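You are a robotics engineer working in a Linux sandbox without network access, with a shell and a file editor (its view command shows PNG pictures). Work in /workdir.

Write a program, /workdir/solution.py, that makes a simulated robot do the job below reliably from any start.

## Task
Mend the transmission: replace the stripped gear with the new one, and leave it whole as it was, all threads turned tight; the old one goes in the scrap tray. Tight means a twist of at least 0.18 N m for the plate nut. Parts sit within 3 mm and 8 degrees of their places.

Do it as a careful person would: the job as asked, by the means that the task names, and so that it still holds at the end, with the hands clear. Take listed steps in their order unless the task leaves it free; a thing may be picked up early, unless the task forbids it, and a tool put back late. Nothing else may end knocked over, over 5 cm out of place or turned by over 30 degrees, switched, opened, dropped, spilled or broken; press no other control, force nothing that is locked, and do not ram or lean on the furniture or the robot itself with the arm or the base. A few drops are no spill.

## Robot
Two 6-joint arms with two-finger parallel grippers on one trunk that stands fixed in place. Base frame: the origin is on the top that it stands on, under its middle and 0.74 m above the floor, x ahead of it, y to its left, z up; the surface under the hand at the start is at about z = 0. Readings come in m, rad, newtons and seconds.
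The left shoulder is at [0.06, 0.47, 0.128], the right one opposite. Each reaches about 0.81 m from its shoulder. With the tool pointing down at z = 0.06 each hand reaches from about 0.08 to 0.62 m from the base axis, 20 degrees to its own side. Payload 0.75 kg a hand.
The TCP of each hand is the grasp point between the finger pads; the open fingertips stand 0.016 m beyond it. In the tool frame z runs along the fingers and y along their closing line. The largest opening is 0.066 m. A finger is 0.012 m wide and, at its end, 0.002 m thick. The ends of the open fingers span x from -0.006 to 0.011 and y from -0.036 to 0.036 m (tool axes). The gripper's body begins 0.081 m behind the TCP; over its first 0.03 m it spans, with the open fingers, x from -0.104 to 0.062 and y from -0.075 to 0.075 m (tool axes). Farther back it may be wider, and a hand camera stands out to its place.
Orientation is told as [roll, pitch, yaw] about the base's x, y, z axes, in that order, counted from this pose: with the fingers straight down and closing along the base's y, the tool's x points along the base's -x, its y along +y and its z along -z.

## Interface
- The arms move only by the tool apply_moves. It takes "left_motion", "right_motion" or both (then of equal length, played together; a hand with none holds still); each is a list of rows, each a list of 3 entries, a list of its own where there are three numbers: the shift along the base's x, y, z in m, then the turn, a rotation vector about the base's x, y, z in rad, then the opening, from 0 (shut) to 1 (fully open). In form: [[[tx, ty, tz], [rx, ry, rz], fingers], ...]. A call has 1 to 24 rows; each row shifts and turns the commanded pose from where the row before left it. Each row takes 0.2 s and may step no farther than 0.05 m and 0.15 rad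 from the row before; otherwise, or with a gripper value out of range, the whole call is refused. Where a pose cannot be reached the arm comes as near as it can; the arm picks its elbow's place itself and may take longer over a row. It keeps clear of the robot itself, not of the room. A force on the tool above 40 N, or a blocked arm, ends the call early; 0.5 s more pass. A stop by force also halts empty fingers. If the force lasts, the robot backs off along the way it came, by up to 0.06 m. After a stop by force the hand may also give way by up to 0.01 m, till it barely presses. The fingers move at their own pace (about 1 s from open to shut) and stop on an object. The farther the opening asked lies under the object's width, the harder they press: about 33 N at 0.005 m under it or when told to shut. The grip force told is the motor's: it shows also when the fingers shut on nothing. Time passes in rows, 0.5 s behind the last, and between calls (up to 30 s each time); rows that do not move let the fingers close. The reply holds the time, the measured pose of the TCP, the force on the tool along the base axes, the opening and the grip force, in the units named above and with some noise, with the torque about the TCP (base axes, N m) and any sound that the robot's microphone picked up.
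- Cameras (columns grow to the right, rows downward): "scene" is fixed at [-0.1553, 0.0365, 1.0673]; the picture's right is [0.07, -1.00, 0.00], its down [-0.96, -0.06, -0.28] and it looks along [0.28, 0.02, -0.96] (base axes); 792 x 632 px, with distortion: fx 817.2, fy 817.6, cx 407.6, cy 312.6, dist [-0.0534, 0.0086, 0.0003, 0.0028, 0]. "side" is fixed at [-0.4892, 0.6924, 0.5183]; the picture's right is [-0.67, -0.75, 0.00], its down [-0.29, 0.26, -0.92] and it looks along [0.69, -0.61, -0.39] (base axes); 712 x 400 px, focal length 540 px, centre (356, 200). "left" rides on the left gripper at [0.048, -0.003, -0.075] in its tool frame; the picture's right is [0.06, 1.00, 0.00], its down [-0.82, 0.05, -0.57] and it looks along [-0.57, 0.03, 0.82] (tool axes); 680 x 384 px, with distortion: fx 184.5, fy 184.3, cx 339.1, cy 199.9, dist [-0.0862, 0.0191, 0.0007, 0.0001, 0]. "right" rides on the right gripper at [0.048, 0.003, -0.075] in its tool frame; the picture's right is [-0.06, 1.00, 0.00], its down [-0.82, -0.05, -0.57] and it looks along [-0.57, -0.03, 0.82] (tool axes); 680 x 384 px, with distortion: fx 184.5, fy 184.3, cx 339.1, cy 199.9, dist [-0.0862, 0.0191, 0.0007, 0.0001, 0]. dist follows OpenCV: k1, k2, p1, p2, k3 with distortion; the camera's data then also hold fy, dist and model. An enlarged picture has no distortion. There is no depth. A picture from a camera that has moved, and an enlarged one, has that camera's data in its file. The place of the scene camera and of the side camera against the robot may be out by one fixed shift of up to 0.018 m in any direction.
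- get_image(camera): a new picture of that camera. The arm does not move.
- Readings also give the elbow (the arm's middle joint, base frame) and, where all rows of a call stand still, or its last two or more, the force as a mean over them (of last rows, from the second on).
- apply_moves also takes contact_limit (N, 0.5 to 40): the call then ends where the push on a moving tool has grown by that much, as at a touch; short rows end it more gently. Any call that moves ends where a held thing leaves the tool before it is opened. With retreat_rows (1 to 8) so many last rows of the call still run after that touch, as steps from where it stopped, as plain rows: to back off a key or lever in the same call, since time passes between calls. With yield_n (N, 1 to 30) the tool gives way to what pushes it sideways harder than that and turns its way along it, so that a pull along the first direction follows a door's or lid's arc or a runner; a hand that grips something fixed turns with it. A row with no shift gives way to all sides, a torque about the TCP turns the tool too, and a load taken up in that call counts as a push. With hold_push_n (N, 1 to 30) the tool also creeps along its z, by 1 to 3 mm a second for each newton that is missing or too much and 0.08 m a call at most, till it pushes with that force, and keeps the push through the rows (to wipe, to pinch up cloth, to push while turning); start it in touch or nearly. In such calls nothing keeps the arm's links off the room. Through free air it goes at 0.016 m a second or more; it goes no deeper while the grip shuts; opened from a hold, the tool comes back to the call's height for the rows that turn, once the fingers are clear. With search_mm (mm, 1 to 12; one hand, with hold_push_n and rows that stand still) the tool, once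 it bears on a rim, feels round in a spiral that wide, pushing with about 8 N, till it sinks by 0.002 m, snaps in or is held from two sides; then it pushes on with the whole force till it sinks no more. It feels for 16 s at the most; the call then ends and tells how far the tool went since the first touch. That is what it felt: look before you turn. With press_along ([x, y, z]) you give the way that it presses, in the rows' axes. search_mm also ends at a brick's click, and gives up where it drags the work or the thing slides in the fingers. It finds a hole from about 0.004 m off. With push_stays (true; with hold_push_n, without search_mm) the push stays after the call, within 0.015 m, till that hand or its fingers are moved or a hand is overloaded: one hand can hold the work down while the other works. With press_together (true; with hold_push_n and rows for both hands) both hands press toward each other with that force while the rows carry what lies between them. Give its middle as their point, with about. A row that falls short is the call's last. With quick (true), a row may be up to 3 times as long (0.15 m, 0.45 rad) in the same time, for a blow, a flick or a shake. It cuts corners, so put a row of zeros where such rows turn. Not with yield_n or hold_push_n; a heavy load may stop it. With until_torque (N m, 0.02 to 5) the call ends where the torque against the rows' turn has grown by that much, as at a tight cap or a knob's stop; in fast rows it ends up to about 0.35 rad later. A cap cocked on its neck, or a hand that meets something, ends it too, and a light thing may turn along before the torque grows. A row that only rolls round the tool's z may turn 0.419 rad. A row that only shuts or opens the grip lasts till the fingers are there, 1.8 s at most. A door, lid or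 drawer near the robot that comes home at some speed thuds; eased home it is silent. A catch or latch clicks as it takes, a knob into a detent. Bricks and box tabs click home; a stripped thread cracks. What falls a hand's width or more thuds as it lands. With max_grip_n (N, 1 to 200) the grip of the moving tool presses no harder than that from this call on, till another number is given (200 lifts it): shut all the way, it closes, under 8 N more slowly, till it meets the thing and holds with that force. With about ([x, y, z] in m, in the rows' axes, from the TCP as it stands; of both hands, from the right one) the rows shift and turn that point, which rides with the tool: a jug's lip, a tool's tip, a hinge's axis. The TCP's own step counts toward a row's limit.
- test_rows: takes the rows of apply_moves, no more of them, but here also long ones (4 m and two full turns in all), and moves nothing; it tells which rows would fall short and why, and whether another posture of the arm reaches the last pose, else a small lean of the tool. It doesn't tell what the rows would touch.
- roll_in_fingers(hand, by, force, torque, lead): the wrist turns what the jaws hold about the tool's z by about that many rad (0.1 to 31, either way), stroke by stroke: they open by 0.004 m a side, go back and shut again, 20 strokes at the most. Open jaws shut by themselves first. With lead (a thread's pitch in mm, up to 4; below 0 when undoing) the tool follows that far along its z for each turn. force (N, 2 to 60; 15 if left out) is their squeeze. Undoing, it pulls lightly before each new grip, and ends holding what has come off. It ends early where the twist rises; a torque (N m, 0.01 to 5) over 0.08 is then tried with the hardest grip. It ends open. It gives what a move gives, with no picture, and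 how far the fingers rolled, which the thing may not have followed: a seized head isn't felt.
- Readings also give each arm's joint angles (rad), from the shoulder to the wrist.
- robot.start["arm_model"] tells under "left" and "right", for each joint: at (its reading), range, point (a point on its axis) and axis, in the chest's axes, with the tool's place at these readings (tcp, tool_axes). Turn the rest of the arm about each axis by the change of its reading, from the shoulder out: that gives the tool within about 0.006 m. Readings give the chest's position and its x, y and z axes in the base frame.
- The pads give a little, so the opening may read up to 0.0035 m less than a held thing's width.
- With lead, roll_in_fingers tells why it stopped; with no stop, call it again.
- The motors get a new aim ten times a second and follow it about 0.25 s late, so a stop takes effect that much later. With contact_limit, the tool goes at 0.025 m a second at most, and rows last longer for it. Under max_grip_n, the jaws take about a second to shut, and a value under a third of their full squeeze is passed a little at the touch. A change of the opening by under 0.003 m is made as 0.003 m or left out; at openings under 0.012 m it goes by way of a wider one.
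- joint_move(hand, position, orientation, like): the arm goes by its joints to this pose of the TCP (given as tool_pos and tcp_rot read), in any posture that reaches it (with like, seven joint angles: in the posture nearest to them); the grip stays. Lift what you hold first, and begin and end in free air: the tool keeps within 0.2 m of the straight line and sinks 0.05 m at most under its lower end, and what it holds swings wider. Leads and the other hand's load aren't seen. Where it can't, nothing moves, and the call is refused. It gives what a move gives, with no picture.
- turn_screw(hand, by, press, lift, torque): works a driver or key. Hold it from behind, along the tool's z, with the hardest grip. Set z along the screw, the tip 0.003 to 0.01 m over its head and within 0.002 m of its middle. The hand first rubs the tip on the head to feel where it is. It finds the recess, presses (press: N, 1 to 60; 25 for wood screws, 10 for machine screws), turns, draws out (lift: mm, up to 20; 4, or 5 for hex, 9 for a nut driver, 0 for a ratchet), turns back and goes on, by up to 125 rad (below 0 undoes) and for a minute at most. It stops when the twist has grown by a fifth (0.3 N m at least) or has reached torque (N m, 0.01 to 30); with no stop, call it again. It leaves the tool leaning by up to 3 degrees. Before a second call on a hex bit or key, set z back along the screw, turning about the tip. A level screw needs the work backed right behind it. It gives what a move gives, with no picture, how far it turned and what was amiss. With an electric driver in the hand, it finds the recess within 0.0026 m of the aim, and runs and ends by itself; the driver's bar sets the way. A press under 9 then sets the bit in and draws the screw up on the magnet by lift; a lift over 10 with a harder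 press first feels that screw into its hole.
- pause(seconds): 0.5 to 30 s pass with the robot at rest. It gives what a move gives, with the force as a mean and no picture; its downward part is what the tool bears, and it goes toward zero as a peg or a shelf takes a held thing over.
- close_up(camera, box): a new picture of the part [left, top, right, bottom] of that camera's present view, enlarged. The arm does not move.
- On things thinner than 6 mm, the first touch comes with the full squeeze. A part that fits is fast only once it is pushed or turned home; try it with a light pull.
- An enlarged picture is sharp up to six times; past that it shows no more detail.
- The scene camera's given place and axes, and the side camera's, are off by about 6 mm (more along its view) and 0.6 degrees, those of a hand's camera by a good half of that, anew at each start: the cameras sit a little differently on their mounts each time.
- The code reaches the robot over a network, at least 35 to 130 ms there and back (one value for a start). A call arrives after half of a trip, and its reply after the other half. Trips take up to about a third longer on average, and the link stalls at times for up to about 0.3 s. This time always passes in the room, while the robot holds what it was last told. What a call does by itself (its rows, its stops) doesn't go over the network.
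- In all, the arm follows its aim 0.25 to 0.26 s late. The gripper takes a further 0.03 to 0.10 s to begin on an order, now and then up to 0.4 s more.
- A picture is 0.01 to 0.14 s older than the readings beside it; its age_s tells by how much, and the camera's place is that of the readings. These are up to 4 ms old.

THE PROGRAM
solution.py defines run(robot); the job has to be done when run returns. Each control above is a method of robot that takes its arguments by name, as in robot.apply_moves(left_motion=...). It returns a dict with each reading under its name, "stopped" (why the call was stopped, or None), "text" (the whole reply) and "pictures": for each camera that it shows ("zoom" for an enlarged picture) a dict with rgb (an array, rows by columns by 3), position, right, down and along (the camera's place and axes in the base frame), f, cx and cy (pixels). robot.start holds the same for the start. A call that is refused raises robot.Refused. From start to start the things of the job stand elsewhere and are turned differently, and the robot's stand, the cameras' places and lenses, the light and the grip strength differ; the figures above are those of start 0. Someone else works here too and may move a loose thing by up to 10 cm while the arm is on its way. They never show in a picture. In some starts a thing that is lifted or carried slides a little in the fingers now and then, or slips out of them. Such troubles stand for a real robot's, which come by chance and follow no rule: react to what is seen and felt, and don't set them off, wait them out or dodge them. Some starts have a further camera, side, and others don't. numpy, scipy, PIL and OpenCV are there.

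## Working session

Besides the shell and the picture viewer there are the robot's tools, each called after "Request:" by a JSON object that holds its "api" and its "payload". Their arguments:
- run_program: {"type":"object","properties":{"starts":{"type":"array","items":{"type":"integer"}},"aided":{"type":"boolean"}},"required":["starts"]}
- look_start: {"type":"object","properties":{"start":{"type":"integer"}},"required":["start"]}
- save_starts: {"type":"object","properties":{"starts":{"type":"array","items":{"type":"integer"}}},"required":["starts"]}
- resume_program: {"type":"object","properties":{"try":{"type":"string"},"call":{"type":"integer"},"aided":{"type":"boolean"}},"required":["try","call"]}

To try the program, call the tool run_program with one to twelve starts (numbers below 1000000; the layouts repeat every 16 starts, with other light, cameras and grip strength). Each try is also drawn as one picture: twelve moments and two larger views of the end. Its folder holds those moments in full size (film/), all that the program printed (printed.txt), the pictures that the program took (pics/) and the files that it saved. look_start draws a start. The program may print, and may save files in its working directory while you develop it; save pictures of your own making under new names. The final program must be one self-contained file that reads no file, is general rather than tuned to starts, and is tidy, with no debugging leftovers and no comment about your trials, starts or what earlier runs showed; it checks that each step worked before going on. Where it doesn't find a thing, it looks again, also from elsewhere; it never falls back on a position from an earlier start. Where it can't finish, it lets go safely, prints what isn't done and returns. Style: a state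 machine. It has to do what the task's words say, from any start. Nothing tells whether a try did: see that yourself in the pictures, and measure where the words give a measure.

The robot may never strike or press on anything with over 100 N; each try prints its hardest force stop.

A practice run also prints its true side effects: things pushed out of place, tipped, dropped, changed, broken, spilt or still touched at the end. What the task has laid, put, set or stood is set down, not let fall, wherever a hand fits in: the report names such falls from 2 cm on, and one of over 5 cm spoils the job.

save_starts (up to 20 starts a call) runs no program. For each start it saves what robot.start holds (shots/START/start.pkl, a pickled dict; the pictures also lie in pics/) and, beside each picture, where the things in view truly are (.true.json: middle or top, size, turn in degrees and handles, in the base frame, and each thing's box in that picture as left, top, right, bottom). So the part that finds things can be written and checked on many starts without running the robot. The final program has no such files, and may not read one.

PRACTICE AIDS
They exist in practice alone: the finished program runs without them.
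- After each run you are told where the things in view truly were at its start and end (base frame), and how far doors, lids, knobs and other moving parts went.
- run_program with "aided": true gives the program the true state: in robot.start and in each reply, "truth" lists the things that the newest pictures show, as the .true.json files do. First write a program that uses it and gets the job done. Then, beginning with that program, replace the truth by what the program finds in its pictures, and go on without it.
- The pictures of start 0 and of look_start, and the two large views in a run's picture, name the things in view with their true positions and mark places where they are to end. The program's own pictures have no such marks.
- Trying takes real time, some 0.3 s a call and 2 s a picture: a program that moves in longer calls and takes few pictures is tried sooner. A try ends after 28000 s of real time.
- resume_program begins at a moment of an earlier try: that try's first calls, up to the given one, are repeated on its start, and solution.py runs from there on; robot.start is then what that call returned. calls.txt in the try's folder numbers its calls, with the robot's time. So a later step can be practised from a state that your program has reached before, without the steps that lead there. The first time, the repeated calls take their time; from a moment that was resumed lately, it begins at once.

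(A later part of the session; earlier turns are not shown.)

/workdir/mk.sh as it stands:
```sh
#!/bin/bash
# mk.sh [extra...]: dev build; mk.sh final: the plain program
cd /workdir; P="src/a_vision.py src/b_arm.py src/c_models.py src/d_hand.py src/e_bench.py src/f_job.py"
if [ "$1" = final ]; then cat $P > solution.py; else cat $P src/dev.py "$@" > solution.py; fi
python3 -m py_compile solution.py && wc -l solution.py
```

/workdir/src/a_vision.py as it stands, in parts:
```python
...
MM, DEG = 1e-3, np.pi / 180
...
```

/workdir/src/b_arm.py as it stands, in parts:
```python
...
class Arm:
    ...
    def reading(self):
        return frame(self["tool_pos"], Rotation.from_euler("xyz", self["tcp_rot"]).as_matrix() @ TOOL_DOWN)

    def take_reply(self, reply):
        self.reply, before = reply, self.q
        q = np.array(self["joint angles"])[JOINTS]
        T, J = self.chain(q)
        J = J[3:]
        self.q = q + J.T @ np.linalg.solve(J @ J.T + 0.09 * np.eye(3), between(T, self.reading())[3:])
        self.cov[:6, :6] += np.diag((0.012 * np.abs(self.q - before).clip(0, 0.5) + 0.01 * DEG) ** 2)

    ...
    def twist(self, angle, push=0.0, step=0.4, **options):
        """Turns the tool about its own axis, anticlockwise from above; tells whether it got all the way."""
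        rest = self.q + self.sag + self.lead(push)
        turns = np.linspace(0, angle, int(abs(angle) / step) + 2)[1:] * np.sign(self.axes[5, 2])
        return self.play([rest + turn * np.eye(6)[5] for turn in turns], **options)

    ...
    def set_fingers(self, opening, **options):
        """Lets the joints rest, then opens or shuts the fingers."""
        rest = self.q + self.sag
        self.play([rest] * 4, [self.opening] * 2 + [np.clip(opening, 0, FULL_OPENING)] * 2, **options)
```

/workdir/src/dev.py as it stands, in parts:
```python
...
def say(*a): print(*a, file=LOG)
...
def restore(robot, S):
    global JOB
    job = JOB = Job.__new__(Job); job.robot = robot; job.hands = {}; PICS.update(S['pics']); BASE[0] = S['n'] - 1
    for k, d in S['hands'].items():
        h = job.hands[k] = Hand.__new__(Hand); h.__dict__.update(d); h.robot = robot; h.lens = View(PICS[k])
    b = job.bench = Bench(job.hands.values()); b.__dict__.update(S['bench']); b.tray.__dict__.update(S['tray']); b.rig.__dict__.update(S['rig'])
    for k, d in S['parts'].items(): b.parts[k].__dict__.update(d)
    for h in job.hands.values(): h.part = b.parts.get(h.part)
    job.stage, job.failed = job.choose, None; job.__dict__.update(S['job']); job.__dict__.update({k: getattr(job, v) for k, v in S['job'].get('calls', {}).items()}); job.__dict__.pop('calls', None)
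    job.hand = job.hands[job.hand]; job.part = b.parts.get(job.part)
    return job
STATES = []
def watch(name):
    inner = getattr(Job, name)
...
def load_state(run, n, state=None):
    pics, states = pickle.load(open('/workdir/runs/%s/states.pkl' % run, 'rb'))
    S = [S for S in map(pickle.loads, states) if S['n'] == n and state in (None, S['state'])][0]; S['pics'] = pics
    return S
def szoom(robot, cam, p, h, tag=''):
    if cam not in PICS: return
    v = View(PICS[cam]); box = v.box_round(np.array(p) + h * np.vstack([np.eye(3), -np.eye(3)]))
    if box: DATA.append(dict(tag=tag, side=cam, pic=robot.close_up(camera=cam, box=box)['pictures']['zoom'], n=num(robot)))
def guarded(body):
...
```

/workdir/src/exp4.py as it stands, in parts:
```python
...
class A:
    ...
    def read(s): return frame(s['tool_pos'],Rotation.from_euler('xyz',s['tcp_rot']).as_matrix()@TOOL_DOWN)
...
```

```bash
cd /workdir; cat > src/lg.sh <<'E'
#!/bin/bash
# compact log view
sed -e 's/  */ /g' -e 's/\[ /[/g' -e 's/ \]/]/g' runs/$1/log.txt | cut -c1-${2:-200}
E
chmod +x src/lg.sh; src/lg.sh 013_start1 190
```

```text
===== 562 recover pinion
563 l rise<recover t552 [27.7 213.1 197.6] [-0.4 -1.6 -90.6] lag [0. 3.6 2.] F [-0.8, -0.2, -4.5] Mz 0.01 w 0.0285 32.7 
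564 l resync<recover t553 [28.2 216. 195.] [-0.2 -1. -90.6] lag [-0.2 0.5 4.8] F [-0.4, -2.4, 0.9] Mz -0.05 w 0.0285 33.6 
===== 564 choose pinion
===== 564 find pinion
565 l travel<search<find t554 [29.2 221.7 222.7] [0.3 1.1 -90.1] lag [-0.4 -1.6 8.9] F [0.4, -0.6, -3.5] Mz 0.01 w 0.0659 0.1 ['heard: thud']
567 sight_lying pinion True share 1.00 n 126 strain 0.4 fits 1 0.7s moved [-0.1 0. 0.9] [0.01 -0.06 0.01] at [27. 210.5 0.] -29.7 off [-0.7 -0. 0.]
===== 567 choose pinion
===== 567 pick_up pinion
568 l travel<pick_up t555 [26.4 211.5 189.9] [-0. 0.8 -89.9] lag [-0.7 -0.4 -0.3] F [-0.1, -0.4, 2.8] Mz -0.05 w 0.0442 0.1 
569 l pick_up t557 [26.7 211.4 80.1] [0.1 -0. -90.4] lag [-0.2 -0.8 -0.2] F [-1.0, -1.2, 2.6] Mz 0.01 w 0.0442 0.1 
570 sight_lying pinion True share 1.00 n 126 strain 0.4 fits 1 0.6s moved [0. 0.2 -0.6] [-0.01 0.07 -0.01] at [26.7 210.7 0.] -29.7 off [-0.3 0.1 0.]
571 l pick_up t558 [26.5 210.3 44.5] [0.1 0. -90.1] lag [-0.7 -0.1 0.1] F [0.8, -1.4, 2.5] Mz 0.0 w 0.0442 0.0 
572 sight_lying pinion True share 1.00 n 126 strain 0.2 fits 1 1.0s moved [0. 0. -0.2] [-0. 0.05 -0.01] at [26.6 210.7 0.] -29.6 off [-0. 0. 0.]
573 l pick_up t559 [26.1 211.6 31.] [0.1 -0. -90.2] lag [-0.4 -1.2 -0.] F [0.4, -2.2, 3.5] Mz 0.01 w 0.0442 0.0 
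574 l settle<pick_up t560 [26.2 210. 25.4] [-0.1 -0.1 -90.] lag [0.2 -0.2 -0.4] F [-0.8, -0.8, 3.5] Mz -0.03 w 0.0442 0.1 
575 l set_fingers<shut_on<pick_up t562 [26.3 210.4 25.3] [0.1 -0. -89.7] lag [-1. -4.4 4.] F [-0.1, 0.8, 1.3] Mz -0.01 w 0.0285 32.9 
576 l pick_up t563 [25.4 209.9 49.4] [0.1 -0.3 -89.6] load [25.5 210.1 24.] [-0.2 -0.1 -29.5] lag [-0.7 -6.2 9.6] F [-0.7, -0.9, -5.5] Mz 0.02 w 0.0285 33.0 
===== 576 check_grasp pinion
577 sight_held pinion True share 1.00 n 87 strain 0.1 fits 1 0.6s grasp [0.1 0. 25.1] [-0. 0. 60.1] change [0. -0.1 -0. 0.2 -0.2 0.2]
===== 577 fit pinion
578 l rise<travel<fit t566 [22.8 209.7 188.2] [0.1 -0.6 -89.5] load [22.9 209.5 163.1] [-0.5 -0.3 -29.5] lag [1.3 -2. 10.9] F [-0.4, -0.8, -5.3] Mz 0.0 w 0.0285 33.6 
579 l travel<fit t567 [139.5 222. 188.9] [-0.2 0.5 -89.8] load [139.4 222.2 163.8] [0.3 0.5 -29.8] lag [1.1 -4.8 6.5] F [-0.3, 2.6, -3.1] Mz 0.02 w 0.0285 32.9 
580 l travel<fit t569 [139.5 71.5 188.4] [0.1 0.1 -90.3] load [139.6 71.6 163.3] [0.2 -0. -30.2] lag [-1.7 -2.7 7.6] F [-1.0, 5.3, -3.7] Mz -0.01 w 0.0285 32.8 
581 sight_held pinion True share 0.95 n 76 strain 0.0 fits 1 0.0s grasp [0. 0.1 25.1] [-0. 0. 60.1] change [-0. -0. 0.1 0. -0. 0.]
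581 sight_fixed pinion True share 0.91 n 146 strain 0.5 fits 1 0.0s moved [-0.1 -0. -1.3] [-0.01 0.01 -0.09]
582 l fit t570 [140.6 72.9 156.8] [-0.2 0.2 -90.] load [140.6 73. 131.7] [0. 0.3 -29.9] lag [-0.8 0.1 1.9] F [0.3, -0.3, 1.6] Mz 0.02 w 0.0285 33.1 
583 sight_held pinion True share 0.99 n 80 strain 0.0 fits 1 0.0s grasp [0. 0.1 25.1] [-0. -0. 60.1] change [-0. -0. -0.1 0. 0. 0.]
583 sight_fixed pinion True share 0.91 n 122 strain 1.0 fits 1 0.0s moved [0. 0.1 -0.] [-0.01 0.1 0.03]
584 l settle<fit t571 [138.7 73.6 147.8] [0.2 0.1 -90.5] load [138.9 73.6 122.7] [0.1 -0.1 -30.5] lag [-1.6 0.1 6.6] F [1.0, -4.6, 0.7] Mz 0.01 w 0.0285 32.9 
585 l settle<fit t572 [138.8 73.5 147.2] [0.1 0. -90.4] load [138.9 73.5 122.2] [0. -0.1 -30.3] lag [0.7 -1.2 9.2] F [-0.1, -2.3, -1.4] Mz -0.05 w 0.0285 33.3 
586 l settle<fit t572 [139.8 73.7 147.2] [-0.4 -0.1 -89.9] load [139.7 73.7 122.2] [-0.3 0.3 -29.8] lag [0.8 -2.6 11.8] F [-0.9, 0.1, -2.7] Mz -0.03 w 0.0285 32.9 
587 l slide_down<fit t574 [139.7 74. 139.3] [0.1 -0. -90.1] load [139.8 74.1 114.2] [-0. -0.1 -30.1] lag [-0.8 -0.6 1.9] F [-0.2, -2.0, 2.3] Mz 0.01 w 0.0285 33.0 
588 l slide_down<fit t575 [139.9 74.2 130.4] [0.1 -0.3 -90.1] load [140. 74.1 105.4] [-0.2 -0.2 -30.] lag [-0.4 -0.6 2.6] F [0.4, -2.0, 1.7] Mz -0.02 w 0.0285 33.3 
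589 l slide_down<fit t576 [139.8 74. 122.4] [0.1 -0.3 -90.2] load [139.9 73.9 97.4] [-0.2 -0.3 -30.2] lag [-0.2 -0.4 2.] F [0.9, -1.4, 1.6] Mz -0.01 w 0.0285 33.3 
590 l slide_down<fit t578 [139.8 74.1 114.7] [0.3 -0.2 -90.2] load [140. 74. 89.7] [-0.1 -0.4 -30.1] lag [-0.3 -0.6 1.7] F [0.6, -2.7, 1.7] Mz -0.01 w 0.0285 33.1 
591 l slide_down<fit t579 [139.6 74.1 107.8] [0.3 -0.4 -90.2] load [139.8 73.9 82.8] [-0.2 -0.5 -30.1] lag [-0.1 -0.8 0.8] F [0.5, -2.4, 8.3] Mz -0.03 w 0.0285 33.2 
592 l slide_down<fit t580 [139.6 74.1 107.8] [0.3 -0.4 -90.2] load [139.8 73.9 82.8] [-0.2 -0.5 -30.1] lag [1.2 -3. 1.2] F [-0.5, 1.8, 6.8] Mz -0.06 w 0.0285 32.6 
===== 592 press_home pinion
593 l set_fingers<let_go<press_home t582 [139.2 73.9 107.8] [0.2 -0.5 -90.2] load [139.3 73.7 82.7] [-0.4 -0.4 -30.2] lag [0.4 -2.1 9.1] F [0.8, -5.9, 1.3] Mz -0.01 w 0.0413 0.0 
===== 593 check_seat pinion
594 l check_seat t583 [138.5 74.9 142.2] [0.1 -0.7 -90.2] lag [0.4 -3.4 16.6] F [-0.2, -0.2, -2.9] Mz 0.0 w 0.0413 0.1 
595 sight_fixed True share 0.84 n 149 strain 0.5 fits 1 0.0s moved [0.2 -0.1 0.] [-0.01 -0.01 -0.01]
596 foot_on_rig pinion True share 0.69 n 66 strain 0.1 fits 10 0.7s proud -0.6 [0. 0.1 89.9]
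===== 596 choose pinion
597 l rise<travel<stand_by t584 [139. 75.6 189.6] [0. -0.3 -90.1] lag [0. -1.8 17.] F [-0.2, 0.1, -3.9] Mz 0.03 w 0.0413 0.0 
598 l travel<stand_by<use t586 [140.2 219.5 194.1] [0.4 -0.3 -89.8] lag [0.2 2.2 5.] F [0.8, -4.0, 1.1] Mz 0.02 w 0.0413 0.1 
599 l travel<stand_by<use t587 [118.8 300.9 242.1] [0. -0.5 -89.9] lag [0.1 2.1 2.5] F [1.4, -1.5, 2.9] Mz 0.05 w 0.0413 0.0 
===== 599 pick_up output gear
600 r travel<pick_up t588 [135.2 -220.4 181.6] [-0.1 0.8 90.3] lag [1.5 2. 0.1] F [-0.4, -0.2, 1.9] Mz -0.01 w 0.0598 0.0 
601 r travel<pick_up t590 [-11. -145.7 185.4] [0.4 0.3 179.9] lag [-1.7 2.8 4.9] F [1.8, -4.4, -2.2] Mz -0.03 w 0.0598 0.1 
602 r pick_up t592 [-10.4 -144.8 73.2] [0.1 0.1 -179.6] lag [0.3 2.1 0.8] F [-0.6, 0.4, 0.5] Mz 0.04 w 0.0598 0.0 
603 sight_lying output gear True share 0.96 n 225 strain 0.8 fits 1 0.7s moved [0.5 -0.2 2.3] [0.23 -0.11 0.1] at [-12.1 -141.5 0.] 29.9 off [-2.1 3.5 0.]
604 r pick_up t593 [-11.6 -141.4 38.] [-0. -0.3 -179.9] lag [-1.5 1.8 0.7] F [0.8, 0.3, 2.0] Mz 0.06 w 0.0598 0.0 
605 sight_lying output gear True share 0.97 n 228 strain 0.8 fits 1 0.7s moved [0. -0.1 -0.1] [-0.05 -0.07 0.09] at [-12.1 -141.5 0.] 29.9 off [0. -0. 0.]
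606 r pick_up t594 [-14.4 -141.4 23.9] [0.1 0. 180.] lag [0.6 1.6 0.9] F [1.0, 0.9, 1.5] Mz -0.02 w 0.0598 0.0 
607 r settle<pick_up t595 [-12.4 -141.2 18.3] [-0.2 -0.1 179.7] lag [1.4 1.6 0.6] F [0.0, 0.2, 2.5] Mz -0.06 w 0.0598 0.1 
608 r set_fingers<shut_on<pick_up t597 [-11.7 -141. 18.3] [-0.2 0.1 179.3] lag [-0.9 4.3 7.6] F [0.5, -1.0, 0.0] Mz 0.03 w 0.0442 33.0 
609 r pick_up t598 [-11.8 -141.2 45.3] [-0.8 0.1 179.3] load [-12.1 -140.9 27.1] [0.5 -0.3 29.9] lag [-0.7 6.8 12.2] F [-0.9, 1.0, -5.8] Mz -0.03 w 0.0442 32.9 
===== 609 check_grasp output gear
610 sight_held output gear True share 0.95 n 182 strain 0.7 fits 1 0.8s grasp [0.1 -0.1 18.1] [-0.3 -0.3 -149.4] change [-0.2 -0.5 -0.1 0.4 -0.1 0.2]
===== 610 fit output gear
611 r rise<travel<fit t601 [-10.1 -143.5 190.4] [-0.6 -0.1 179.4] load [-10.1 -143.3 172.3] [0.2 -0.6 29.9] lag [-1. 2.6 14.3] F [-0.4, 1.4, -4.6] Mz 0.0 w 0.0442 32.6 
612 r travel<fit t602 [140. -219.2 194.2] [-0.3 -0.4 90.2] load [140.2 -219.1 176.1] [0.1 -0.1 -59.2] lag [0.7 -1.3 5.2] F [2.2, 5.2, 0.1] Mz -0.03 w 0.0442 32.6 
613 r travel<fit t604 [140.5 34.1 177.5] [0.9 1.1 119.] load [140.5 33.7 159.4] [-1.6 -0.8 -30.4] lag [-0.9 3.8 9.7] F [-1.1, -8.1, -4.2] Mz -0.01 w 0.0442 33.0 
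614 sight_held output gear True share 0.95 n 174 strain 0.1 fits 1 0.1s grasp [-0. 0. 18.1] [-0.4 -0.2 -149.4] change [-0.1 0.1 0. -0.1 -0. -0.]
614 sight_fixed output gear True share 0.96 n 133 strain 0.3 fits 1 0.0s moved [0.2 0.1 -2.] [-0.07 0.17 -0.05]
615 r fit t605 [139.8 36.6 172.6] [0.3 -0.1 119.1] load [139.7 36.6 154.5] [-0.6 -0. -30.3] lag [-0.2 -0. 21.7] F [2.3, 12.7, 1.3] Mz 0.0 w 0.0442 32.5 
616 sight_held output gear True share 0.93 n 171 strain 0.1 fits 1 0.1s grasp [0. -0. 18.1] [-0.6 -0.1 -149.4] change [-0.1 0.1 0. 0.1 -0. 0.]
616 sight_fixed output gear True share 0.95 n 139 strain 0.4 fits 1 0.0s moved [0. -0.2 0.] [-0.01 -0. -0.02]
617 r settle<fit t606 [140.3 35.5 167.4] [-0.3 -0.5 119.1] load [140.3 35.6 149.4] [-0. 0.2 -30.3] lag [-0.4 0.3 22.3] F [1.8, 12.2, 0.9] Mz -0.02 w 0.0442 33.4 
618 r fit t607 [141. 35.8 162.2] [-0.7 -0.4 119.2] load [141.1 36. 144.1] [0.2 -0.1 -30.2] lag [-1.3 1.3 10.4] F [0.2, 4.3, 2.1] Mz 0.03 w 0.0442 32.8 
619 sight_held output gear True share 0.91 n 167 strain 0.0 fits 1 0.1s grasp [0. -0. 18.] [-0.5 -0.2 -149.4] change [0. -0. -0. -0. 0. 0.]
619 sight_fixed output gear True share 0.94 n 136 strain 0.1 fits 1 0.0s moved [-0. 0. 0.] [0.02 -0.01 -0.02]
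620 r settle<fit t608 [140.5 36. 158.2] [-0.6 -0.5 119.2] load [140.6 36.2 140.2] [0.2 -0. -30.2] lag [-1.6 0.7 10.2] F [0.3, 4.4, 1.5] Mz 0.01 w 0.0442 33.1 
621 r settle<fit t609 [139.1 35.3 156.] [-0.2 -0.5 119.2] load [139.2 35.4 138.] [-0.1 0.1 -30.2] lag [-0.9 0. 11.4] F [0.7, 1.9, -0.9] Mz 0.0 w 0.0442 32.8 
622 r settle<fit t610 [140.9 36.1 161.] [-0.8 -0.5 119.2] load [141.1 36.3 142.9] [0.4 -0.2 -30.2] lag [-0.6 2.1 13.2] F [-1.7, -6.3, -4.0] Mz -0.02 w 0.0442 32.4 
623 r settle<fit t611 [140.5 35.1 153.9] [-0.5 -0.2 119.2] load [140.6 35.2 135.9] [0. -0.2 -30.2] lag [-1.7 1.7 13.4] F [1.4, 5.7, 0.4] Mz -0.02 w 0.0442 32.8 
624 r settle<fit t611 [139.4 35.1 155.4] [-0.2 -0.4 119.2] load [139.4 35.2 137.3] [-0.1 0.1 -30.2] lag [-1.1 2.7 16.8] F [-0.1, -3.0, -3.7] Mz 0.01 w 0.0442 33.0 
625 r settle<fit t612 [139.5 35.9 158.8] [-0.4 -0.6 119.2] load [139.6 36.1 140.8] [0.1 0.2 -30.2] lag [0.1 2.1 14.6] F [-0.1, -5.1, -4.0] Mz -0.04 w 0.0442 33.2 
626 r slide_down<fit t614 [139.7 36.1 153.1] [-0.4 -0.6 119.2] load [139.7 36.3 135.] [0.1 0.2 -30.2] lag [0.1 0.8 9.2] F [0.0, 3.8, 0.8] Mz 0.0 w 0.0442 33.1 
627 r slide_down<fit t615 [139.9 35.6 147.1] [-0.4 -0.4 119.2] load [140. 35.7 129.1] [0. 0. -30.2] lag [-0.1 1.7 9.4] F [0.3, 1.6, 1.0] Mz 0.02 w 0.0442 32.1 
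628 r slide_down<fit t616 [139.9 35.7 141.4] [-0.4 -0.5 119.2] load [140. 35.9 123.4] [0.1 0. -30.2] lag [-0.6 1.8 9.] F [0.7, 1.3, 1.5] Mz 0.01 w 0.0442 32.7 
629 r slide_down<fit t618 [139.8 35.7 128.9] [-0.1 -0. 119.2] load [139.9 35.7 110.9] [-0.4 -0.2 -30.2] lag [-0.4 2.1 6.] F [0.6, 1.2, 0.6] Mz -0.01 w 0.0442 33.3 
630 r slide_down<fit t619 [140. 35.5 122.5] [-0.3 -0.1 119.2] load [140.1 35.6 104.5] [-0.2 -0.2 -30.2] lag [-0.5 2.2 19.9] F [1.2, 8.6, 0.0] Mz 0.0 w 0.0442 32.5 
631 r slide_down<fit t620 [140. 35.3 113.7] [-0.4 -0.3 119.2] load [140.1 35.4 95.7] [-0. -0.1 -30.2] lag [-0.5 2.6 12.2] F [0.6, 5.2, 1.0] Mz -0.03 w 0.0442 33.1 
632 r slide_down<fit t622 [140.2 35.4 101.6] [-0.4 -0.3 119.2] load [140.3 35.6 83.6] [-0.1 -0.2 -30.2] lag [-0.8 2.5 5.4] F [0.2, -0.1, 3.5] Mz 0.0 w 0.0442 32.7 
633 r slide_down<fit t623 [140.2 35.5 101.3] [-0.6 -0.5 119.2] load [140.3 35.7 83.3] [0.2 -0. -30.2] lag [-1.2 3.1 8.8] F [1.0, 3.5, 7.8] Mz 0.02 w 0.0442 33.1 
===== 633 press_home output gear
634 r set_fingers<let_go<press_home t624 [140.1 35.5 101.7] [-0.6 -0.6 119.3] load [140.2 35.7 83.7] [0.3 -0. -30.2] lag [-0.2 3.5 13.2] F [-0.3, 3.2, 0.0] Mz 0.01 w 0.0573 0.1 
===== 634 check_seat output gear
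635 r check_seat t626 [140.2 36.7 128.2] [-0.8 -0.8 119.1] lag [-0.5 1.8 23.4] F [-0.3, 2.3, -3.1] Mz -0.03 w 0.0573 0.1 
636 sight_fixed True share 0.90 n 171 strain 0.4 fits 1 0.0s moved [-0.1 0.2 -0.1] [0.03 -0.03 -0.03]
637 foot_on_rig output gear True share 0.92 n 155 strain 1.0 fits 1 0.7s proud -0.4 [-0.2 0.1 89.9]
===== 637 choose output gear
===== 637 pick_up spacer
638 r rise<travel<pick_up t627 [138.7 37.6 186.2] [0.4 0.3 119.3] lag [0.3 1.3 7.8] F [-1.6, -10.4, -3.7] Mz 0.0 w 0.0362 0.0 
639 r travel<pick_up t629 [138.4 -220.1 200.5] [-0.8 -1.8 90.3] lag [2. -2.3 2.6] F [1.1, 4.4, 0.8] Mz 0.0 w 0.0362 0.0 
640 r travel<pick_up t631 [48.4 -232.4 192.6] [0.1 -1. 90.] lag [0.4 -1. 3.6] F [0.5, 4.6, 2.1] Mz 0.01 w 0.0362 0.1 
641 r pick_up t632 [51.1 -236. 67.7] [-0. 1.6 89.9] lag [0.3 2.7 -0.] F [0.5, 1.0, 2.8] Mz 0.03 w 0.0362 0.0 
642 sight_lying spacer True share 0.92 n 85 strain 0.0 fits 1 0.7s moved [-0. 0.1 0.1] [-0. -0. 0.] at [48.3 -229.6 0.] 0.0 off [-0.7 2.4 0.]
643 r pick_up t633 [49.8 -228.7 37.3] [-0.1 0.2 90.] lag [0.2 1.2 -0.3] F [0.9, 0.4, 2.9] Mz -0.01 w 0.0362 0.0 
644 sight_lying spacer True share 0.87 n 80 strain 0.2 fits 1 0.6s moved [-0.1 0. 0.] [-0. 0.03 -0.] at [48.5 -229.6 0.] -0.0 off [0.2 -0. 0.]
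645 r pick_up t635 [48.8 -229.9 23.6] [0.2 0.2 89.8] lag [-0.5 1.3 0.] F [-0.3, 0.7, 2.3] Mz 0.05 w 0.0362 0.0 
646 r settle<pick_up t636 [48.7 -230. 17.9] [0.2 -0.2 90.3] lag [-0.4 1.8 0.1] F [-0.2, -0.6, 2.7] Mz 0.04 w 0.0362 0.0 
647 r set_fingers<shut_on<pick_up t637 [49.1 -230.2 18.1] [0.1 -0.3 90.5] lag [-0.2 5.1 5.6] F [-0.5, 1.4, -0.4] Mz 0.0 w 0.0198 33.0 
648 r pick_up t638 [49.5 -228.6 47.5] [0.1 -1.8 90.4] load [49.5 -227.5 29.4] [1.5 0.1 -0.1] lag [-0.6 5.8 7.1] F [-0.4, 0.0, -4.2] Mz 0.0 w 0.0198 33.1 
===== 648 check_grasp spacer
649 sight_held spacer True share 0.85 n 60 strain 0.1 fits 1 0.6s grasp [-0.4 -0.1 18.] [-0.1 -0.1 -90.4] change [0.1 0. 0. 0.1 -0.1 0.1]
===== 649 fit spacer
650 r rise<travel<fit t641 [50.7 -231.6 194.3] [-0.2 -1.6 90.5] load [50.8 -230.7 176.3] [1.5 -0.3 0.] lag [-0.1 3.5 7.9] F [-0.7, -0.2, -3.4] Mz 0.03 w 0.0198 32.6 
651 r travel<fit t642 [141.1 -219.6 184.4] [0.8 0.9 90.2] load [140.9 -219.5 166.4] [-1. 0.7 -0.3] lag [0.8 4.9 6.5] F [-1.7, -2.9, -1.6] Mz 0.0 w 0.0198 33.3 
652 r travel<fit t644 [136.6 34.4 186.7] [0.1 0.6 89.8] load [136.6 34.5 168.7] [-0.7 0. -0.6] lag [-0.2 3.7 7.2] F [-0.4, -8.0, -2.4] Mz 0.01 w 0.0192 32.5 
653 sight_held spacer True share 0.88 n 46 strain 0.1 fits 1 0.0s grasp [-0.4 0. 17.8] [-0.2 -0. -90.5] change [-0.1 0. -0.1 -0.1 -0. 0.2]
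653 sight_fixed spacer True share 0.90 n 167 strain 0.0 fits 1 0.0s moved [0. -0.2 0.2] [-0. 0.01 0.01]
654 r fit t645 [140.9 35. 179.4] [-0.3 -0.7 90.] load [141. 35.5 161.6] [0.5 -0.3 -0.5] lag [1.1 0.7 19.3] F [2.2, 10.7, 2.5] Mz 0.0 w 0.0192 32.5 
655 sight_held spacer True share 0.88 n 42 strain 0.0 fits 1 0.0s grasp [-0.3 0. 17.8] [-0.3 0.1 -90.6] change [-0.1 0.1 -0.1 -0. -0. -0.]
655 sight_fixed spacer True share 0.91 n 155 strain 1.0 fits 1 0.0s moved [0.2 -0.1 -0.2] [-0.01 0.01 0.03]
656 r settle<fit t646 [141. 35.6 165.8] [0. -0.2 89.9] load [140.9 36. 147.9] [-0.1 0.1 -0.7] lag [-0.9 2.5 4.5] F [-0.9, -0.5, 2.7] Mz -0.01 w 0.0192 32.9 
657 r fit t647 [139.9 36.8 161.1] [-0.4 -0.4 90.] load [140. 37.2 143.3] [0.1 -0.3 -0.6] lag [-1. -0.1 20.8] F [1.7, 11.4, 2.4] Mz 0.01 w 0.0192 33.5 
658 sight_held spacer True share 0.86 n 43 strain 0.1 fits 1 0.0s grasp [-0.2 -0. 17.8] [-0.5 0.1 -90.5] change [-0.2 -0. 0.1 0.1 -0.1 0.1]
658 sight_fixed spacer True share 0.93 n 156 strain 0.3 fits 1 0.0s moved [-0. 0.1 0.1] [-0.01 -0.02 0.]
659 r settle<fit t648 [141. 35.5 156.8] [-0.1 -0.8 89.7] load [141. 35.9 139.] [0.3 0. -0.8] lag [0.1 -0.1 20.8] F [1.0, 11.4, 1.3] Mz 0.02 w 0.0192 32.9 
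660 r settle<fit t649 [141.1 35.8 156.2] [-0. -0.8 89.9] load [141.1 36.3 138.4] [0.2 0.1 -0.6] lag [-2. 3. 7.4] F [-0.1, -5.0, 1.0] Mz -0.01 w 0.0192 33.2 
661 r settle<fit t650 [139.2 34.9 156.4] [0. -0.4 90.2] load [139.2 35.3 138.6] [-0.1 0.1 -0.4] lag [-1. 1.5 13.9] F [-0.3, -1.5, -1.1] Mz 0.0 w 0.0192 33.0 
662 r settle<fit t650 [140.4 34.9 156.5] [-0.5 -0.4 90.2] load [140.6 35.2 138.8] [-0.2 -0.5 -0.3] lag [-0.3 2.7 14.2] F [0.3, -1.0, 0.3] Mz 0.0 w 0.0192 32.9 
663 r settle<fit t651 [139.3 36.3 157.8] [-0. -0.9 90.2] load [139.3 36.8 140.1] [0.3 0. -0.4] lag [1. 1.4 12.9] F [-0.8, -4.6, -2.7] Mz -0.03 w 0.0192 33.0 
664 r settle<fit t652 [139.3 35. 156.] [0. -0.4 90.2] load [139.3 35.3 138.2] [-0.1 0.1 -0.4] lag [0.2 0.1 12.6] F [0.5, 1.1, -0.6] Mz 0.0 w 0.0192 33.1 
665 r slide_down<fit t653 [140.2 35.2 148.7] [-0.3 -0.5 90.2] load [140.3 35.5 130.9] [-0.1 -0.3 -0.4] lag [0.3 1.6 10.6] F [1.2, 5.9, 2.8] Mz -0.02 w 0.0192 33.0 
666 r slide_down<fit t655 [140.5 35. 142.3] [-0.3 -0.5 90.2] load [140.6 35.3 124.6] [-0.1 -0.3 -0.4] lag [-1.1 1.9 9.8] F [0.1, 4.0, 3.2] Mz 0.07 w 0.0192 32.9 
667 r slide_down<fit t656 [140.3 35.3 132.3] [-0.3 -0.5 90.2] load [140.4 35.6 114.5] [-0.1 -0.3 -0.3] lag [-0.7 2.3 4.1] F [-0.2, 0.7, 1.9] Mz 0.02 w 0.0192 33.1 
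668 r slide_down<fit t658 [140.5 35. 122.6] [-0.3 -0.4 90.2] load [140.6 35.4 104.9] [-0.2 -0.3 -0.4] lag [-1. 2.6 3.8] F [0.5, 0.6, 2.2] Mz -0.01 w 0.0192 33.3 
669 r slide_down<fit t659 [140.5 35.1 114.6] [-0.3 -0.1 90.2] load [140.6 35.3 96.9] [-0.4 -0.2 -0.4] lag [-1. 2.6 2.3] F [-0.6, -2.3, 5.6] Mz -0.03 w 0.0192 33.0 
670 r slide_down<fit t660 [140.5 35.2 114.6] [-0.3 -0.2 90.2] load [140.6 35.4 96.8] [-0.4 -0.2 -0.4] lag [-0.9 2.7 17.2] F [0.0, 0.9, -0.9] Mz -0.01 w 0.0192 32.8 
===== 670 press_home spacer
671 r set_fingers<let_go<press_home t661 [140.5 35.8 116.6] [-0.2 -0.3 90.2] load [140.5 36.1 98.8] [-0.2 -0.1 -0.4] lag [0.1 2.9 12.4] F [-1.1, -4.7, -0.7] Mz -0.01 w 0.0323 0.0 
===== 671 check_seat spacer
672 r check_seat t662 [140.6 37.5 141.7] [-0.3 -0.5 90.2] lag [0. 1.4 22.8] F [0.1, 2.7, -3.5] Mz 0.0 w 0.0323 0.0 
673 sight_fixed True share 0.88 n 166 strain 0.5 fits 1 0.0s moved [-0.1 0.1 0.3] [-0.02 -0.03 -0.]
674 foot_on_rig spacer True share 1.00 n 54 strain 0.4 fits 1 0.7s proud 0.4 [-0. 0.1 90.]
===== 674 choose spacer
===== 674 pick_up plate
675 r rise<travel<pick_up t664 [140. 37.9 186.1] [-0.1 0.2 90.2] lag [-0.2 1.6 8.4] F [-2.5, -8.8, -3.5] Mz 0.0 w 0.0592 0.1 
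676 r travel<pick_up t666 [140.9 -216.7 199.3] [-0.2 -1.6 90.1] lag [-1.5 -4.3 5.6] F [1.3, 4.5, 1.3] Mz 0.03 w 0.0592 0.1 
677 r travel<pick_up t667 [114.5 -211.7 187.3] [-0. 0.7 89.9] lag [-1.4 0.8 0.7] F [0.2, -1.4, 1.9] Mz 0.0 w 0.0592 0.0 
678 r pick_up t669 [114.2 -213.3 74.] [0.2 0.5 90.3] lag [-1.1 2.6 -0.9] F [-0.4, 0.3, 2.7] Mz 0.06 w 0.0592 0.0 
679 sight_lying plate True share 0.87 n 223 strain 0.2 fits 1 1.1s moved [0. 0.3 0.1] [-0. 0.02 -0.] at [114.8 -211. 0.] -0.4 off [0.8 -0. 0.]
680 r pick_up t670 [115.8 -211.7 37.9] [-0.2 0. 89.6] lag [-1.1 2.4 -0.9] F [0.0, 1.1, 1.8] Mz -0.04 w 0.0592 0.0 
681 sight_lying plate True share 0.98 n 188 strain 0.1 fits 1 0.9s moved [-0. -0. 0.1] [-0. 0.02 -0.] at [114.8 -211.4 0.] -0.4 off [0.1 -0.4 0.]
682 r pick_up t672 [115.6 -209.7 23.2] [0.1 0. 89.8] lag [-1.9 0.7 -0.2] F [0.1, 0.0, 2.1] Mz 0.04 w 0.0592 0.2 
683 r settle<pick_up t672 [115. -211.9 18.4] [0.2 0.1 89.7] lag [-1.4 1.4 -0.7] F [-0.2, 0.8, 2.8] Mz 0.03 w 0.0592 0.2 
684 r set_fingers<shut_on<pick_up t674 [114.9 -212. 18.5] [0.3 0.1 89.9] lag [-0.5 4.7 4.7] F [0.4, 0.4, 0.9] Mz -0.08 w 0.0435 33.0 
685 r pick_up t675 [114. -212.3 45.2] [0.3 -0.6 89.8] load [113.9 -211.6 26.8] [0.6 0.1 -0.5] lag [0.9 7.3 8.5] F [-0.1, 1.4, -6.7] Mz -0.03 w 0.0435 33.1 
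===== 685 check_grasp plate
686 sight_held plate True share 0.91 n 186 strain 0.0 fits 1 0.9s grasp [-0.6 -0. 18.5] [0.1 -0.2 -90.2] change [0. 0.1 0.1 0. -0. -0.]
===== 686 fit plate
687 r rise<travel<fit t678 [112.8 -213.5 190.3] [-0.1 -1. 89.8] load [112.9 -212.6 171.8] [1.1 -0.3 -0.4] lag [-0.3 2.4 10.6] F [0.7, 1.3, -4.2] Mz -0.03 w 0.0435 32.9 
688 r travel<fit t680 [138.7 60.1 178.2] [-0.4 -2.5 90.5] load [138.8 61.5 159.7] [2.6 -0.6 0.3] lag [-0.7 2. 10.7] F [-0.5, -8.7, -5.4] Mz -0.01 w 0.0435 32.7 
689 sight_held plate True share 0.96 n 155 strain 0.1 fits 1 0.1s grasp [-0.6 -0.1 18.4] [0.2 -0.4 -90.3] change [0.1 -0.2 -0.1 0.1 -0. 0.1]
689 sight_fixed plate False share 0.00 n 0 strain 0.0 fits 9 1.6s moved [0. 0. 0.] [0. 0. 0.]
690 r fit t682 [140.8 60.8 173.8] [0.3 0.2 90.4] load [140.8 61.3 155.5] [-0. -0.1 0.1] lag [0.6 0.3 8.7] F [-2.2, -10.9, -5.7] Mz -0.03 w 0.0435 32.8 
691 sight_held plate True share 0.95 n 154 strain 0.0 fits 1 0.1s grasp [-0.5 -0.1 18.3] [0.2 -0.5 -90.3] change [0. -0.1 -0. 0.1 -0. 0.]
691 sight_fixed plate False share 0.00 n 0 strain 0.0 fits 9 1.5s moved [0. 0. 0.] [0. 0. 0.]
692 r settle<fit t685 [140.3 60.3 163.8] [0.6 0.9 90.4] load [140.2 60.5 145.4] [-0.7 0.1 0.1] lag [-1.1 -1.1 25.3] F [2.9, 15.7, 0.4] Mz 0.01 w 0.0435 32.5 
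693 r settle<fit t686 [140.2 59.5 168.6] [0.6 0.1 90.3] load [140.1 60. 150.2] [0.1 0.1 0.] lag [-0.9 -1.1 24.2] F [1.4, 12.3, 0.4] Mz 0.01 w 0.0435 32.7 
694 r fit t687 [139.9 59.7 162.4] [0.6 0.1 90.3] load [139.8 60.2 144.] [0.2 0.1 -0.1] lag [-0.1 -1.1 22.8] F [2.0, 13.3, 1.5] Mz -0.01 w 0.0435 32.6 
695 sight_held plate True share 0.94 n 153 strain 0.0 fits 1 0.1s grasp [-0.5 -0.1 18.4] [0.2 -0.6 -90.3] change [-0. -0.1 0. -0. 0. -0.]
695 sight_fixed plate False share 0.00 n 0 strain 0.0 fits 9 1.5s moved [0. 0. 0.] [0. 0. 0.]
696 r settle<fit t689 [140.3 59.3 157.] [0.6 0.3 90.2] load [140.2 59.8 138.6] [-0.1 -0. -0.1] lag [0. 0.1 14.8] F [0.3, 7.8, 0.4] Mz -0.01 w 0.0435 32.5 
697 r slide_down<fit t691 [139.3 59.1 150.4] [0.8 0. 90.3] load [139.1 59.6 132.] [0.2 0.2 0.] lag [0.3 0.2 21.5] F [1.9, 14.8, -0.3] Mz -0.03 w 0.0435 32.8 
698 r slide_down<fit t692 [139.4 59. 138.6] [0.8 0.3 90.4] load [139.2 59.4 120.2] [-0.1 0.2 0.] lag [1.2 1.1 9.5] F [0.4, 5.2, 0.7] Mz -0.01 w 0.0435 32.6 
699 r slide_down<fit t693 [139.7 59.3 130.4] [0.7 0.3 90.6] load [139.6 59.7 112.] [-0.1 0.1 0.3] lag [0.9 1. 14.6] F [-0.1, 8.8, 0.0] Mz 0.0 w 0.0435 32.9 
700 r slide_down<fit t694 [139.7 59.1 126.1] [0.7 0.1 90.5] load [139.6 59.6 107.7] [0.2 0.1 0.2] lag [0.9 1.4 11.] F [1.3, 9.9, 6.3] Mz 0.01 w 0.0435 33.1 
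===== 700 press_home plate
701 r set_fingers<let_go<press_home t696 [139.6 58.5 126.3] [0.7 0.1 90.5] load [139.5 59. 107.9] [0.1 0.1 0.2] lag [0.2 1.9 16.8] F [1.2, 3.4, -0.6] Mz -0.02 w 0.0566 0.1 
===== 701 check_seat plate
702 r check_seat t697 [139.4 57.9 149.7] [0.7 -0. 90.5] lag [0.5 2.1 7.6] F [-0.2, -10.1, -2.7] Mz -0.02 w 0.0566 0.0 
703 sight_fixed True share 0.77 n 267 strain 2.7 fits 1 0.0s moved [0.7 0.4 0.1] [-0.09 0. 0.11]
704 foot_on_rig plate True share 0.86 n 164 strain 0.9 fits 1 0.7s proud -0.4 [-0.4 0. 0.3]
===== 704 choose plate
705 r rise<travel<stand_by t699 [139.6 58.5 187.] [-0.1 -2. 90.3] lag [-0.5 1.1 11.1] F [-1.2, -6.8, -3.1] Mz 0.0 w 0.0566 0.0 
706 r travel<stand_by<use t701 [138.9 -220.7 201.4] [-0.8 -1.7 90.] lag [2.3 -1.4 3.3] F [0.2, 4.2, -0.3] Mz -0.01 w 0.0566 0.1 
707 r travel<stand_by<use t702 [120.9 -301.9 242.8] [-0.3 -1.3 89.9] lag [-0.9 -1. 2.4] F [1.3, 1.5, 1.5] Mz 0.02 w 0.0566 0.0 
===== 707 pick_up left nut
708 l travel<pick_up t703 [140.6 222. 186.8] [-0.1 0.7 -90.1] lag [1.7 -6.4 6.5] F [-0.8, 3.9, -2.2] Mz 0.02 w 0.0384 0.1 
709 l travel<pick_up t705 [20.3 149.3 188.4] [-0.4 0.1 180.] lag [-1.2 -3.3 7.] F [0.5, 5.2, -3.4] Mz 0.01 w 0.0384 0.0 
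710 l pick_up t706 [19.3 151. 79.4] [-0.1 -0. -180.] lag [-0.4 -2.1 1.2] F [-0.3, -1.1, 3.1] Mz 0.0 w 0.0384 0.1 
711 sight_lying left nut True share 0.93 n 74 strain 0.2 fits 1 0.8s moved [0.1 0. 0.5] [-0.05 -0.01 0.01] at [19.1 152.9 0.] -13.9 off [-0.9 1.9 0.]
712 l pick_up t708 [18.2 151. 44.] [-0. -0.4 -179.9] lag [0.1 0.2 1.3] F [0.0, -1.4, 2.7] Mz -0.03 w 0.0384 0.0 
713 sight_lying left nut True share 0.96 n 77 strain 0.2 fits 1 0.6s moved [-0.1 -0. -0.2] [-0. -0. 0.01] at [19.3 152.9 0.] -13.9 off [0.1 -0. 0.]
714 l pick_up t709 [19. 153.9 30.4] [-0. -0.1 179.6] lag [0.5 -1.4 1.1] F [-1.3, -1.5, 3.7] Mz -0.01 w 0.0384 0.0 
715 l settle<pick_up t710 [19.8 152.5 24.6] [0. 0.2 180.] lag [-0.3 -0.8 0.6] F [-0.7, -0.8, 2.8] Mz 0.0 w 0.0384 0.0 
716 l set_fingers<shut_on<pick_up t712 [19.5 152.6 24.3] [0. 0.1 179.5] lag [-0.5 -4.8 6.2] F [0.3, -1.6, -0.1] Mz -0.02 w 0.0243 33.5 
717 l pick_up t713 [19.3 152.3 47.6] [0.2 -0.1 179.1] load [19. 152.2 23.3] [-0.2 0.1 -14.3] lag [-1. -7.4 13.1] F [-0.1, 0.6, -4.8] Mz -0.01 w 0.0243 33.0 
===== 717 check_grasp left nut
718 sight_held left nut True share 0.92 n 58 strain 0.2 fits 1 0.7s grasp [-0.1 0. 24.] [-0.1 -0. 166.6] change [-0.1 -0.1 0. 0.2 0. 0.4]
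===== 718 fit left nut
719 l rise<travel<fit t715 [19.6 152.1 190.2] [0.4 0.1 178.9] load [19.6 151.9 166.3] [-0.5 -0.2 -14.5] lag [-0.5 -2.1 12.2] F [0.5, -0.2, -3.1] Mz -0.01 w 0.0243 33.1 
720 l travel<fit t717 [138.8 220.7 189.3] [-0.2 0.1 -90.5] load [138.8 220.6 165.3] [0.1 -0.1 76.1] lag [0. 1.3 6.] F [0.7, -5.3, 0.5] Mz -0.03 w 0.0243 32.7 
721 l travel<fit t719 [141.2 146. 189.1] [0.1 -0.3 60.] load [141.2 146.3 165.2] [-0.3 0.2 -133.4] lag [-0.6 -4.5 7.4] F [-1.0, 4.5, -3.5] Mz -0.03 w 0.0243 33.1 
722 sight_held left nut True share 1.00 n 46 strain 0.0 fits 1 0.0s grasp [-0.2 0.1 24.] [-0.2 -0. 166.7] change [-0.1 0. 0.1 -0.1 -0.1 -0.]
722 sight_fixed left nut True share 0.55 n 107 strain 0.4 fits 9 1.9s moved [-0.5 0. 0.2] [-0.01 0.04 -0.13]
723 l fit t722 [140.2 144.6 162.8] [-0.1 0.1 60.3] load [140.2 144.8 138.9] [-0.1 -0.1 -133.] lag [-1.2 -0.6 1.6] F [-0.3, -1.7, 2.7] Mz 0.02 w 0.0243 32.9 
724 sight_held left nut True share 0.93 n 56 strain 0.0 fits 1 0.0s grasp [-0.3 0.1 24.1] [-0.2 0. 166.6] change [-0.1 0. -0.1 -0. -0. -0.1]
724 sight_fixed left nut True share 0.74 n 118 strain 0.5 fits 1 0.0s moved [0.1 0.1 0.1] [0.04 0.08 0.04]
725 l settle<fit t723 [140.2 145.6 155.2] [-0.4 0.3 60.5] load [140.3 145.7 131.1] [0.2 -0.2 -132.9] lag [-0.8 -0.5 5.1] F [1.4, -3.2, 2.6] Mz 0.01 w 0.0243 33.5 
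726 l settle<fit t724 [139.4 145.8 155.3] [-0.1 0.4 60.2] load [139.4 145.9 131.2] [0. -0.3 -133.1] lag [0.5 -4. 10.6] F [-0.5, 1.7, -3.3] Mz 0.02 w 0.0243 33.3 
727 l settle<fit t724 [139.4 145.7 155.6] [-0.1 0.3 60.2] load [139.4 145.8 131.6] [-0. -0.3 -133.1] lag [1.6 -4.6 10.6] F [-1.0, 2.0, -2.5] Mz 0.01 w 0.0243 33.0 
728 l slide_down<fit t726 [140.6 146.3 146.9] [-0.5 0.1 60.2] load [140.8 146.5 122.8] [0.3 -0. -133.2] lag [-0.4 -1.2 1.8] F [0.9, -0.8, 9.0] Mz -0.07 w 0.0243 32.9 
729 l slide_down<fit t727 [140.6 146.4 146.5] [-0.7 0.4 60.2] load [140.8 146.4 122.4] [0.6 -0.2 -133.2] lag [-1.1 -1.5 -1.7] F [1.7, 0.8, 15.9] Mz -0.03 w 0.0243 33.3 
===== 729 tighten left nut
```

```bash
cd /workdir; python3 - <<'E'
p='src/dev.py'; s=open(p).read()
s=s.replace('''job.part = b.parts.get(job.part)
''','''job.part = b.parts.get(job.part)
    for h in job.hands.values():
        if h is job.hand and 'time_s' in robot.start and h.side + '_width' in robot.start: h.take_reply(robot.start)
''')
open(p,'w').write(s)
E
cat > src/run.py <<'E'
def body(robot):
    S = load_state('013_start1', 729, 'tighten'); job = restore(robot, S); hand, part = job.hand, job.part
    hand.twist(-130*DEG, 8)
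    for k in range(3):
        o = robot.roll_in_fingers(hand='left', by=31 if k else 6, force=15, torque=0.25, lead=1)
        hand.take_reply(o); say(o['text'])
        szoom(robot, 'side', [.14,.146,.125], .03)
        if 'tight' in o['text'] or 'twist' in o['text']: pass
    hand.command = hand.reading()
    hand.set_fingers(0)
    for k in range(16):
        hand.twist(-0.02-0.01*k, 0)
run=guarded(body)
E
./mk.sh src/run.py
```

```text
1643 solution.py
```

Request:
{"api": "resume_program", "payload": {"try": "013_start1", "call": 729}}

```text
start 1: the program ran to its end; ended at 896 s after 24 calls; force stops 0; side effects: gearbox nut is still touched; picture: runs/014_start1/film.png
truly, at the start (base frame, m): lower sleeve middle [0.14, 0.036, 0.077], turned -90.0 degrees; new gear middle [0.131, 0.242, 0.006], turned -10.0 degrees; brass pinion middle [0.14, 0.074, 0.094], turned -90.0 degrees; output gear middle [0.14, 0.036, 0.09], turned -90.0 degrees; bearing plate middle [0.14, 0.06, 0.112], turned -90.0 degrees; output pulley middle [0.14, 0.036, 0.126], turned -90.0 degrees; plate nut middle [0.14, 0.146, 0.127], turned -90.0 degrees; plate nut middle [0.14, -0.026, 0.127], turned -90.0 degrees; shaft keeper middle [0.14, 0.036, 0.144], turned -90.0 degrees; stripped gear middle [0.14, 0.074, 0.076], turned -90.0 degrees; scrap tray top [0.225, -0.22, 0.004], turned -90.0 degrees; leaflet middle [0.292, 0.328, 0.133], turned -90.0 degrees; scrap tray middle [0.225, -0.22, 0.013], turned -90.0 degrees; pine blank middle [0.4, -0.24, 0.01], turned 91.0 degrees; cordless driver middle [0.533, 0.187, 0.028], turned 90.0 degrees; driver chuck middle [0.45, 0.281, 0.028], turned to 0.0 degrees (shut 0.0, open 360.0)
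truly, at the end (base frame, m): lower sleeve middle [0.14, 0.036, 0.077], turned -90.0 degrees; new gear middle [0.14, 0.074, 0.076], turned 86.0 degrees; brass pinion middle [0.14, 0.074, 0.094], turned -90.0 degrees; output gear middle [0.14, 0.036, 0.09], turned -150.0 degrees; gear spacer middle [0.14, 0.036, 0.102], turned -91.0 degrees; bearing plate middle [0.139, 0.059, 0.112], turned -90.0 degrees; output pulley middle [-0.016, -0.203, 0.009], turned -90.0 degrees; plate nut middle [0.14, 0.146, 0.127], turned 175.0 degrees; plate nut middle [0.048, -0.293, 0.01], turned -9.0 degrees; shaft keeper middle [-0.016, -0.267, 0.008], turned -90.0 degrees; stripped gear middle [0.225, -0.22, 0.01], turned -29.0 degrees; scrap tray top [0.225, -0.219, 0.004], turned -90.0 degrees; leaflet middle [0.292, 0.328, 0.133], turned -90.0 degrees; scrap tray middle [0.225, -0.219, 0.013], turned -90.0 degrees; driver chuck middle [0.45, 0.281, 0.028], turned to 0.0 degrees (shut 0.0, open 360.0); pine blank middle [0.4, -0.35, 0.01], turned 83.0 degrees
truly, parts that move: driver chuck turns from 0 (shut) to 360 (open) degrees: 0 at the start, 0 to 0 on the way, 0 at the end
calls 753 real 161 s
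```

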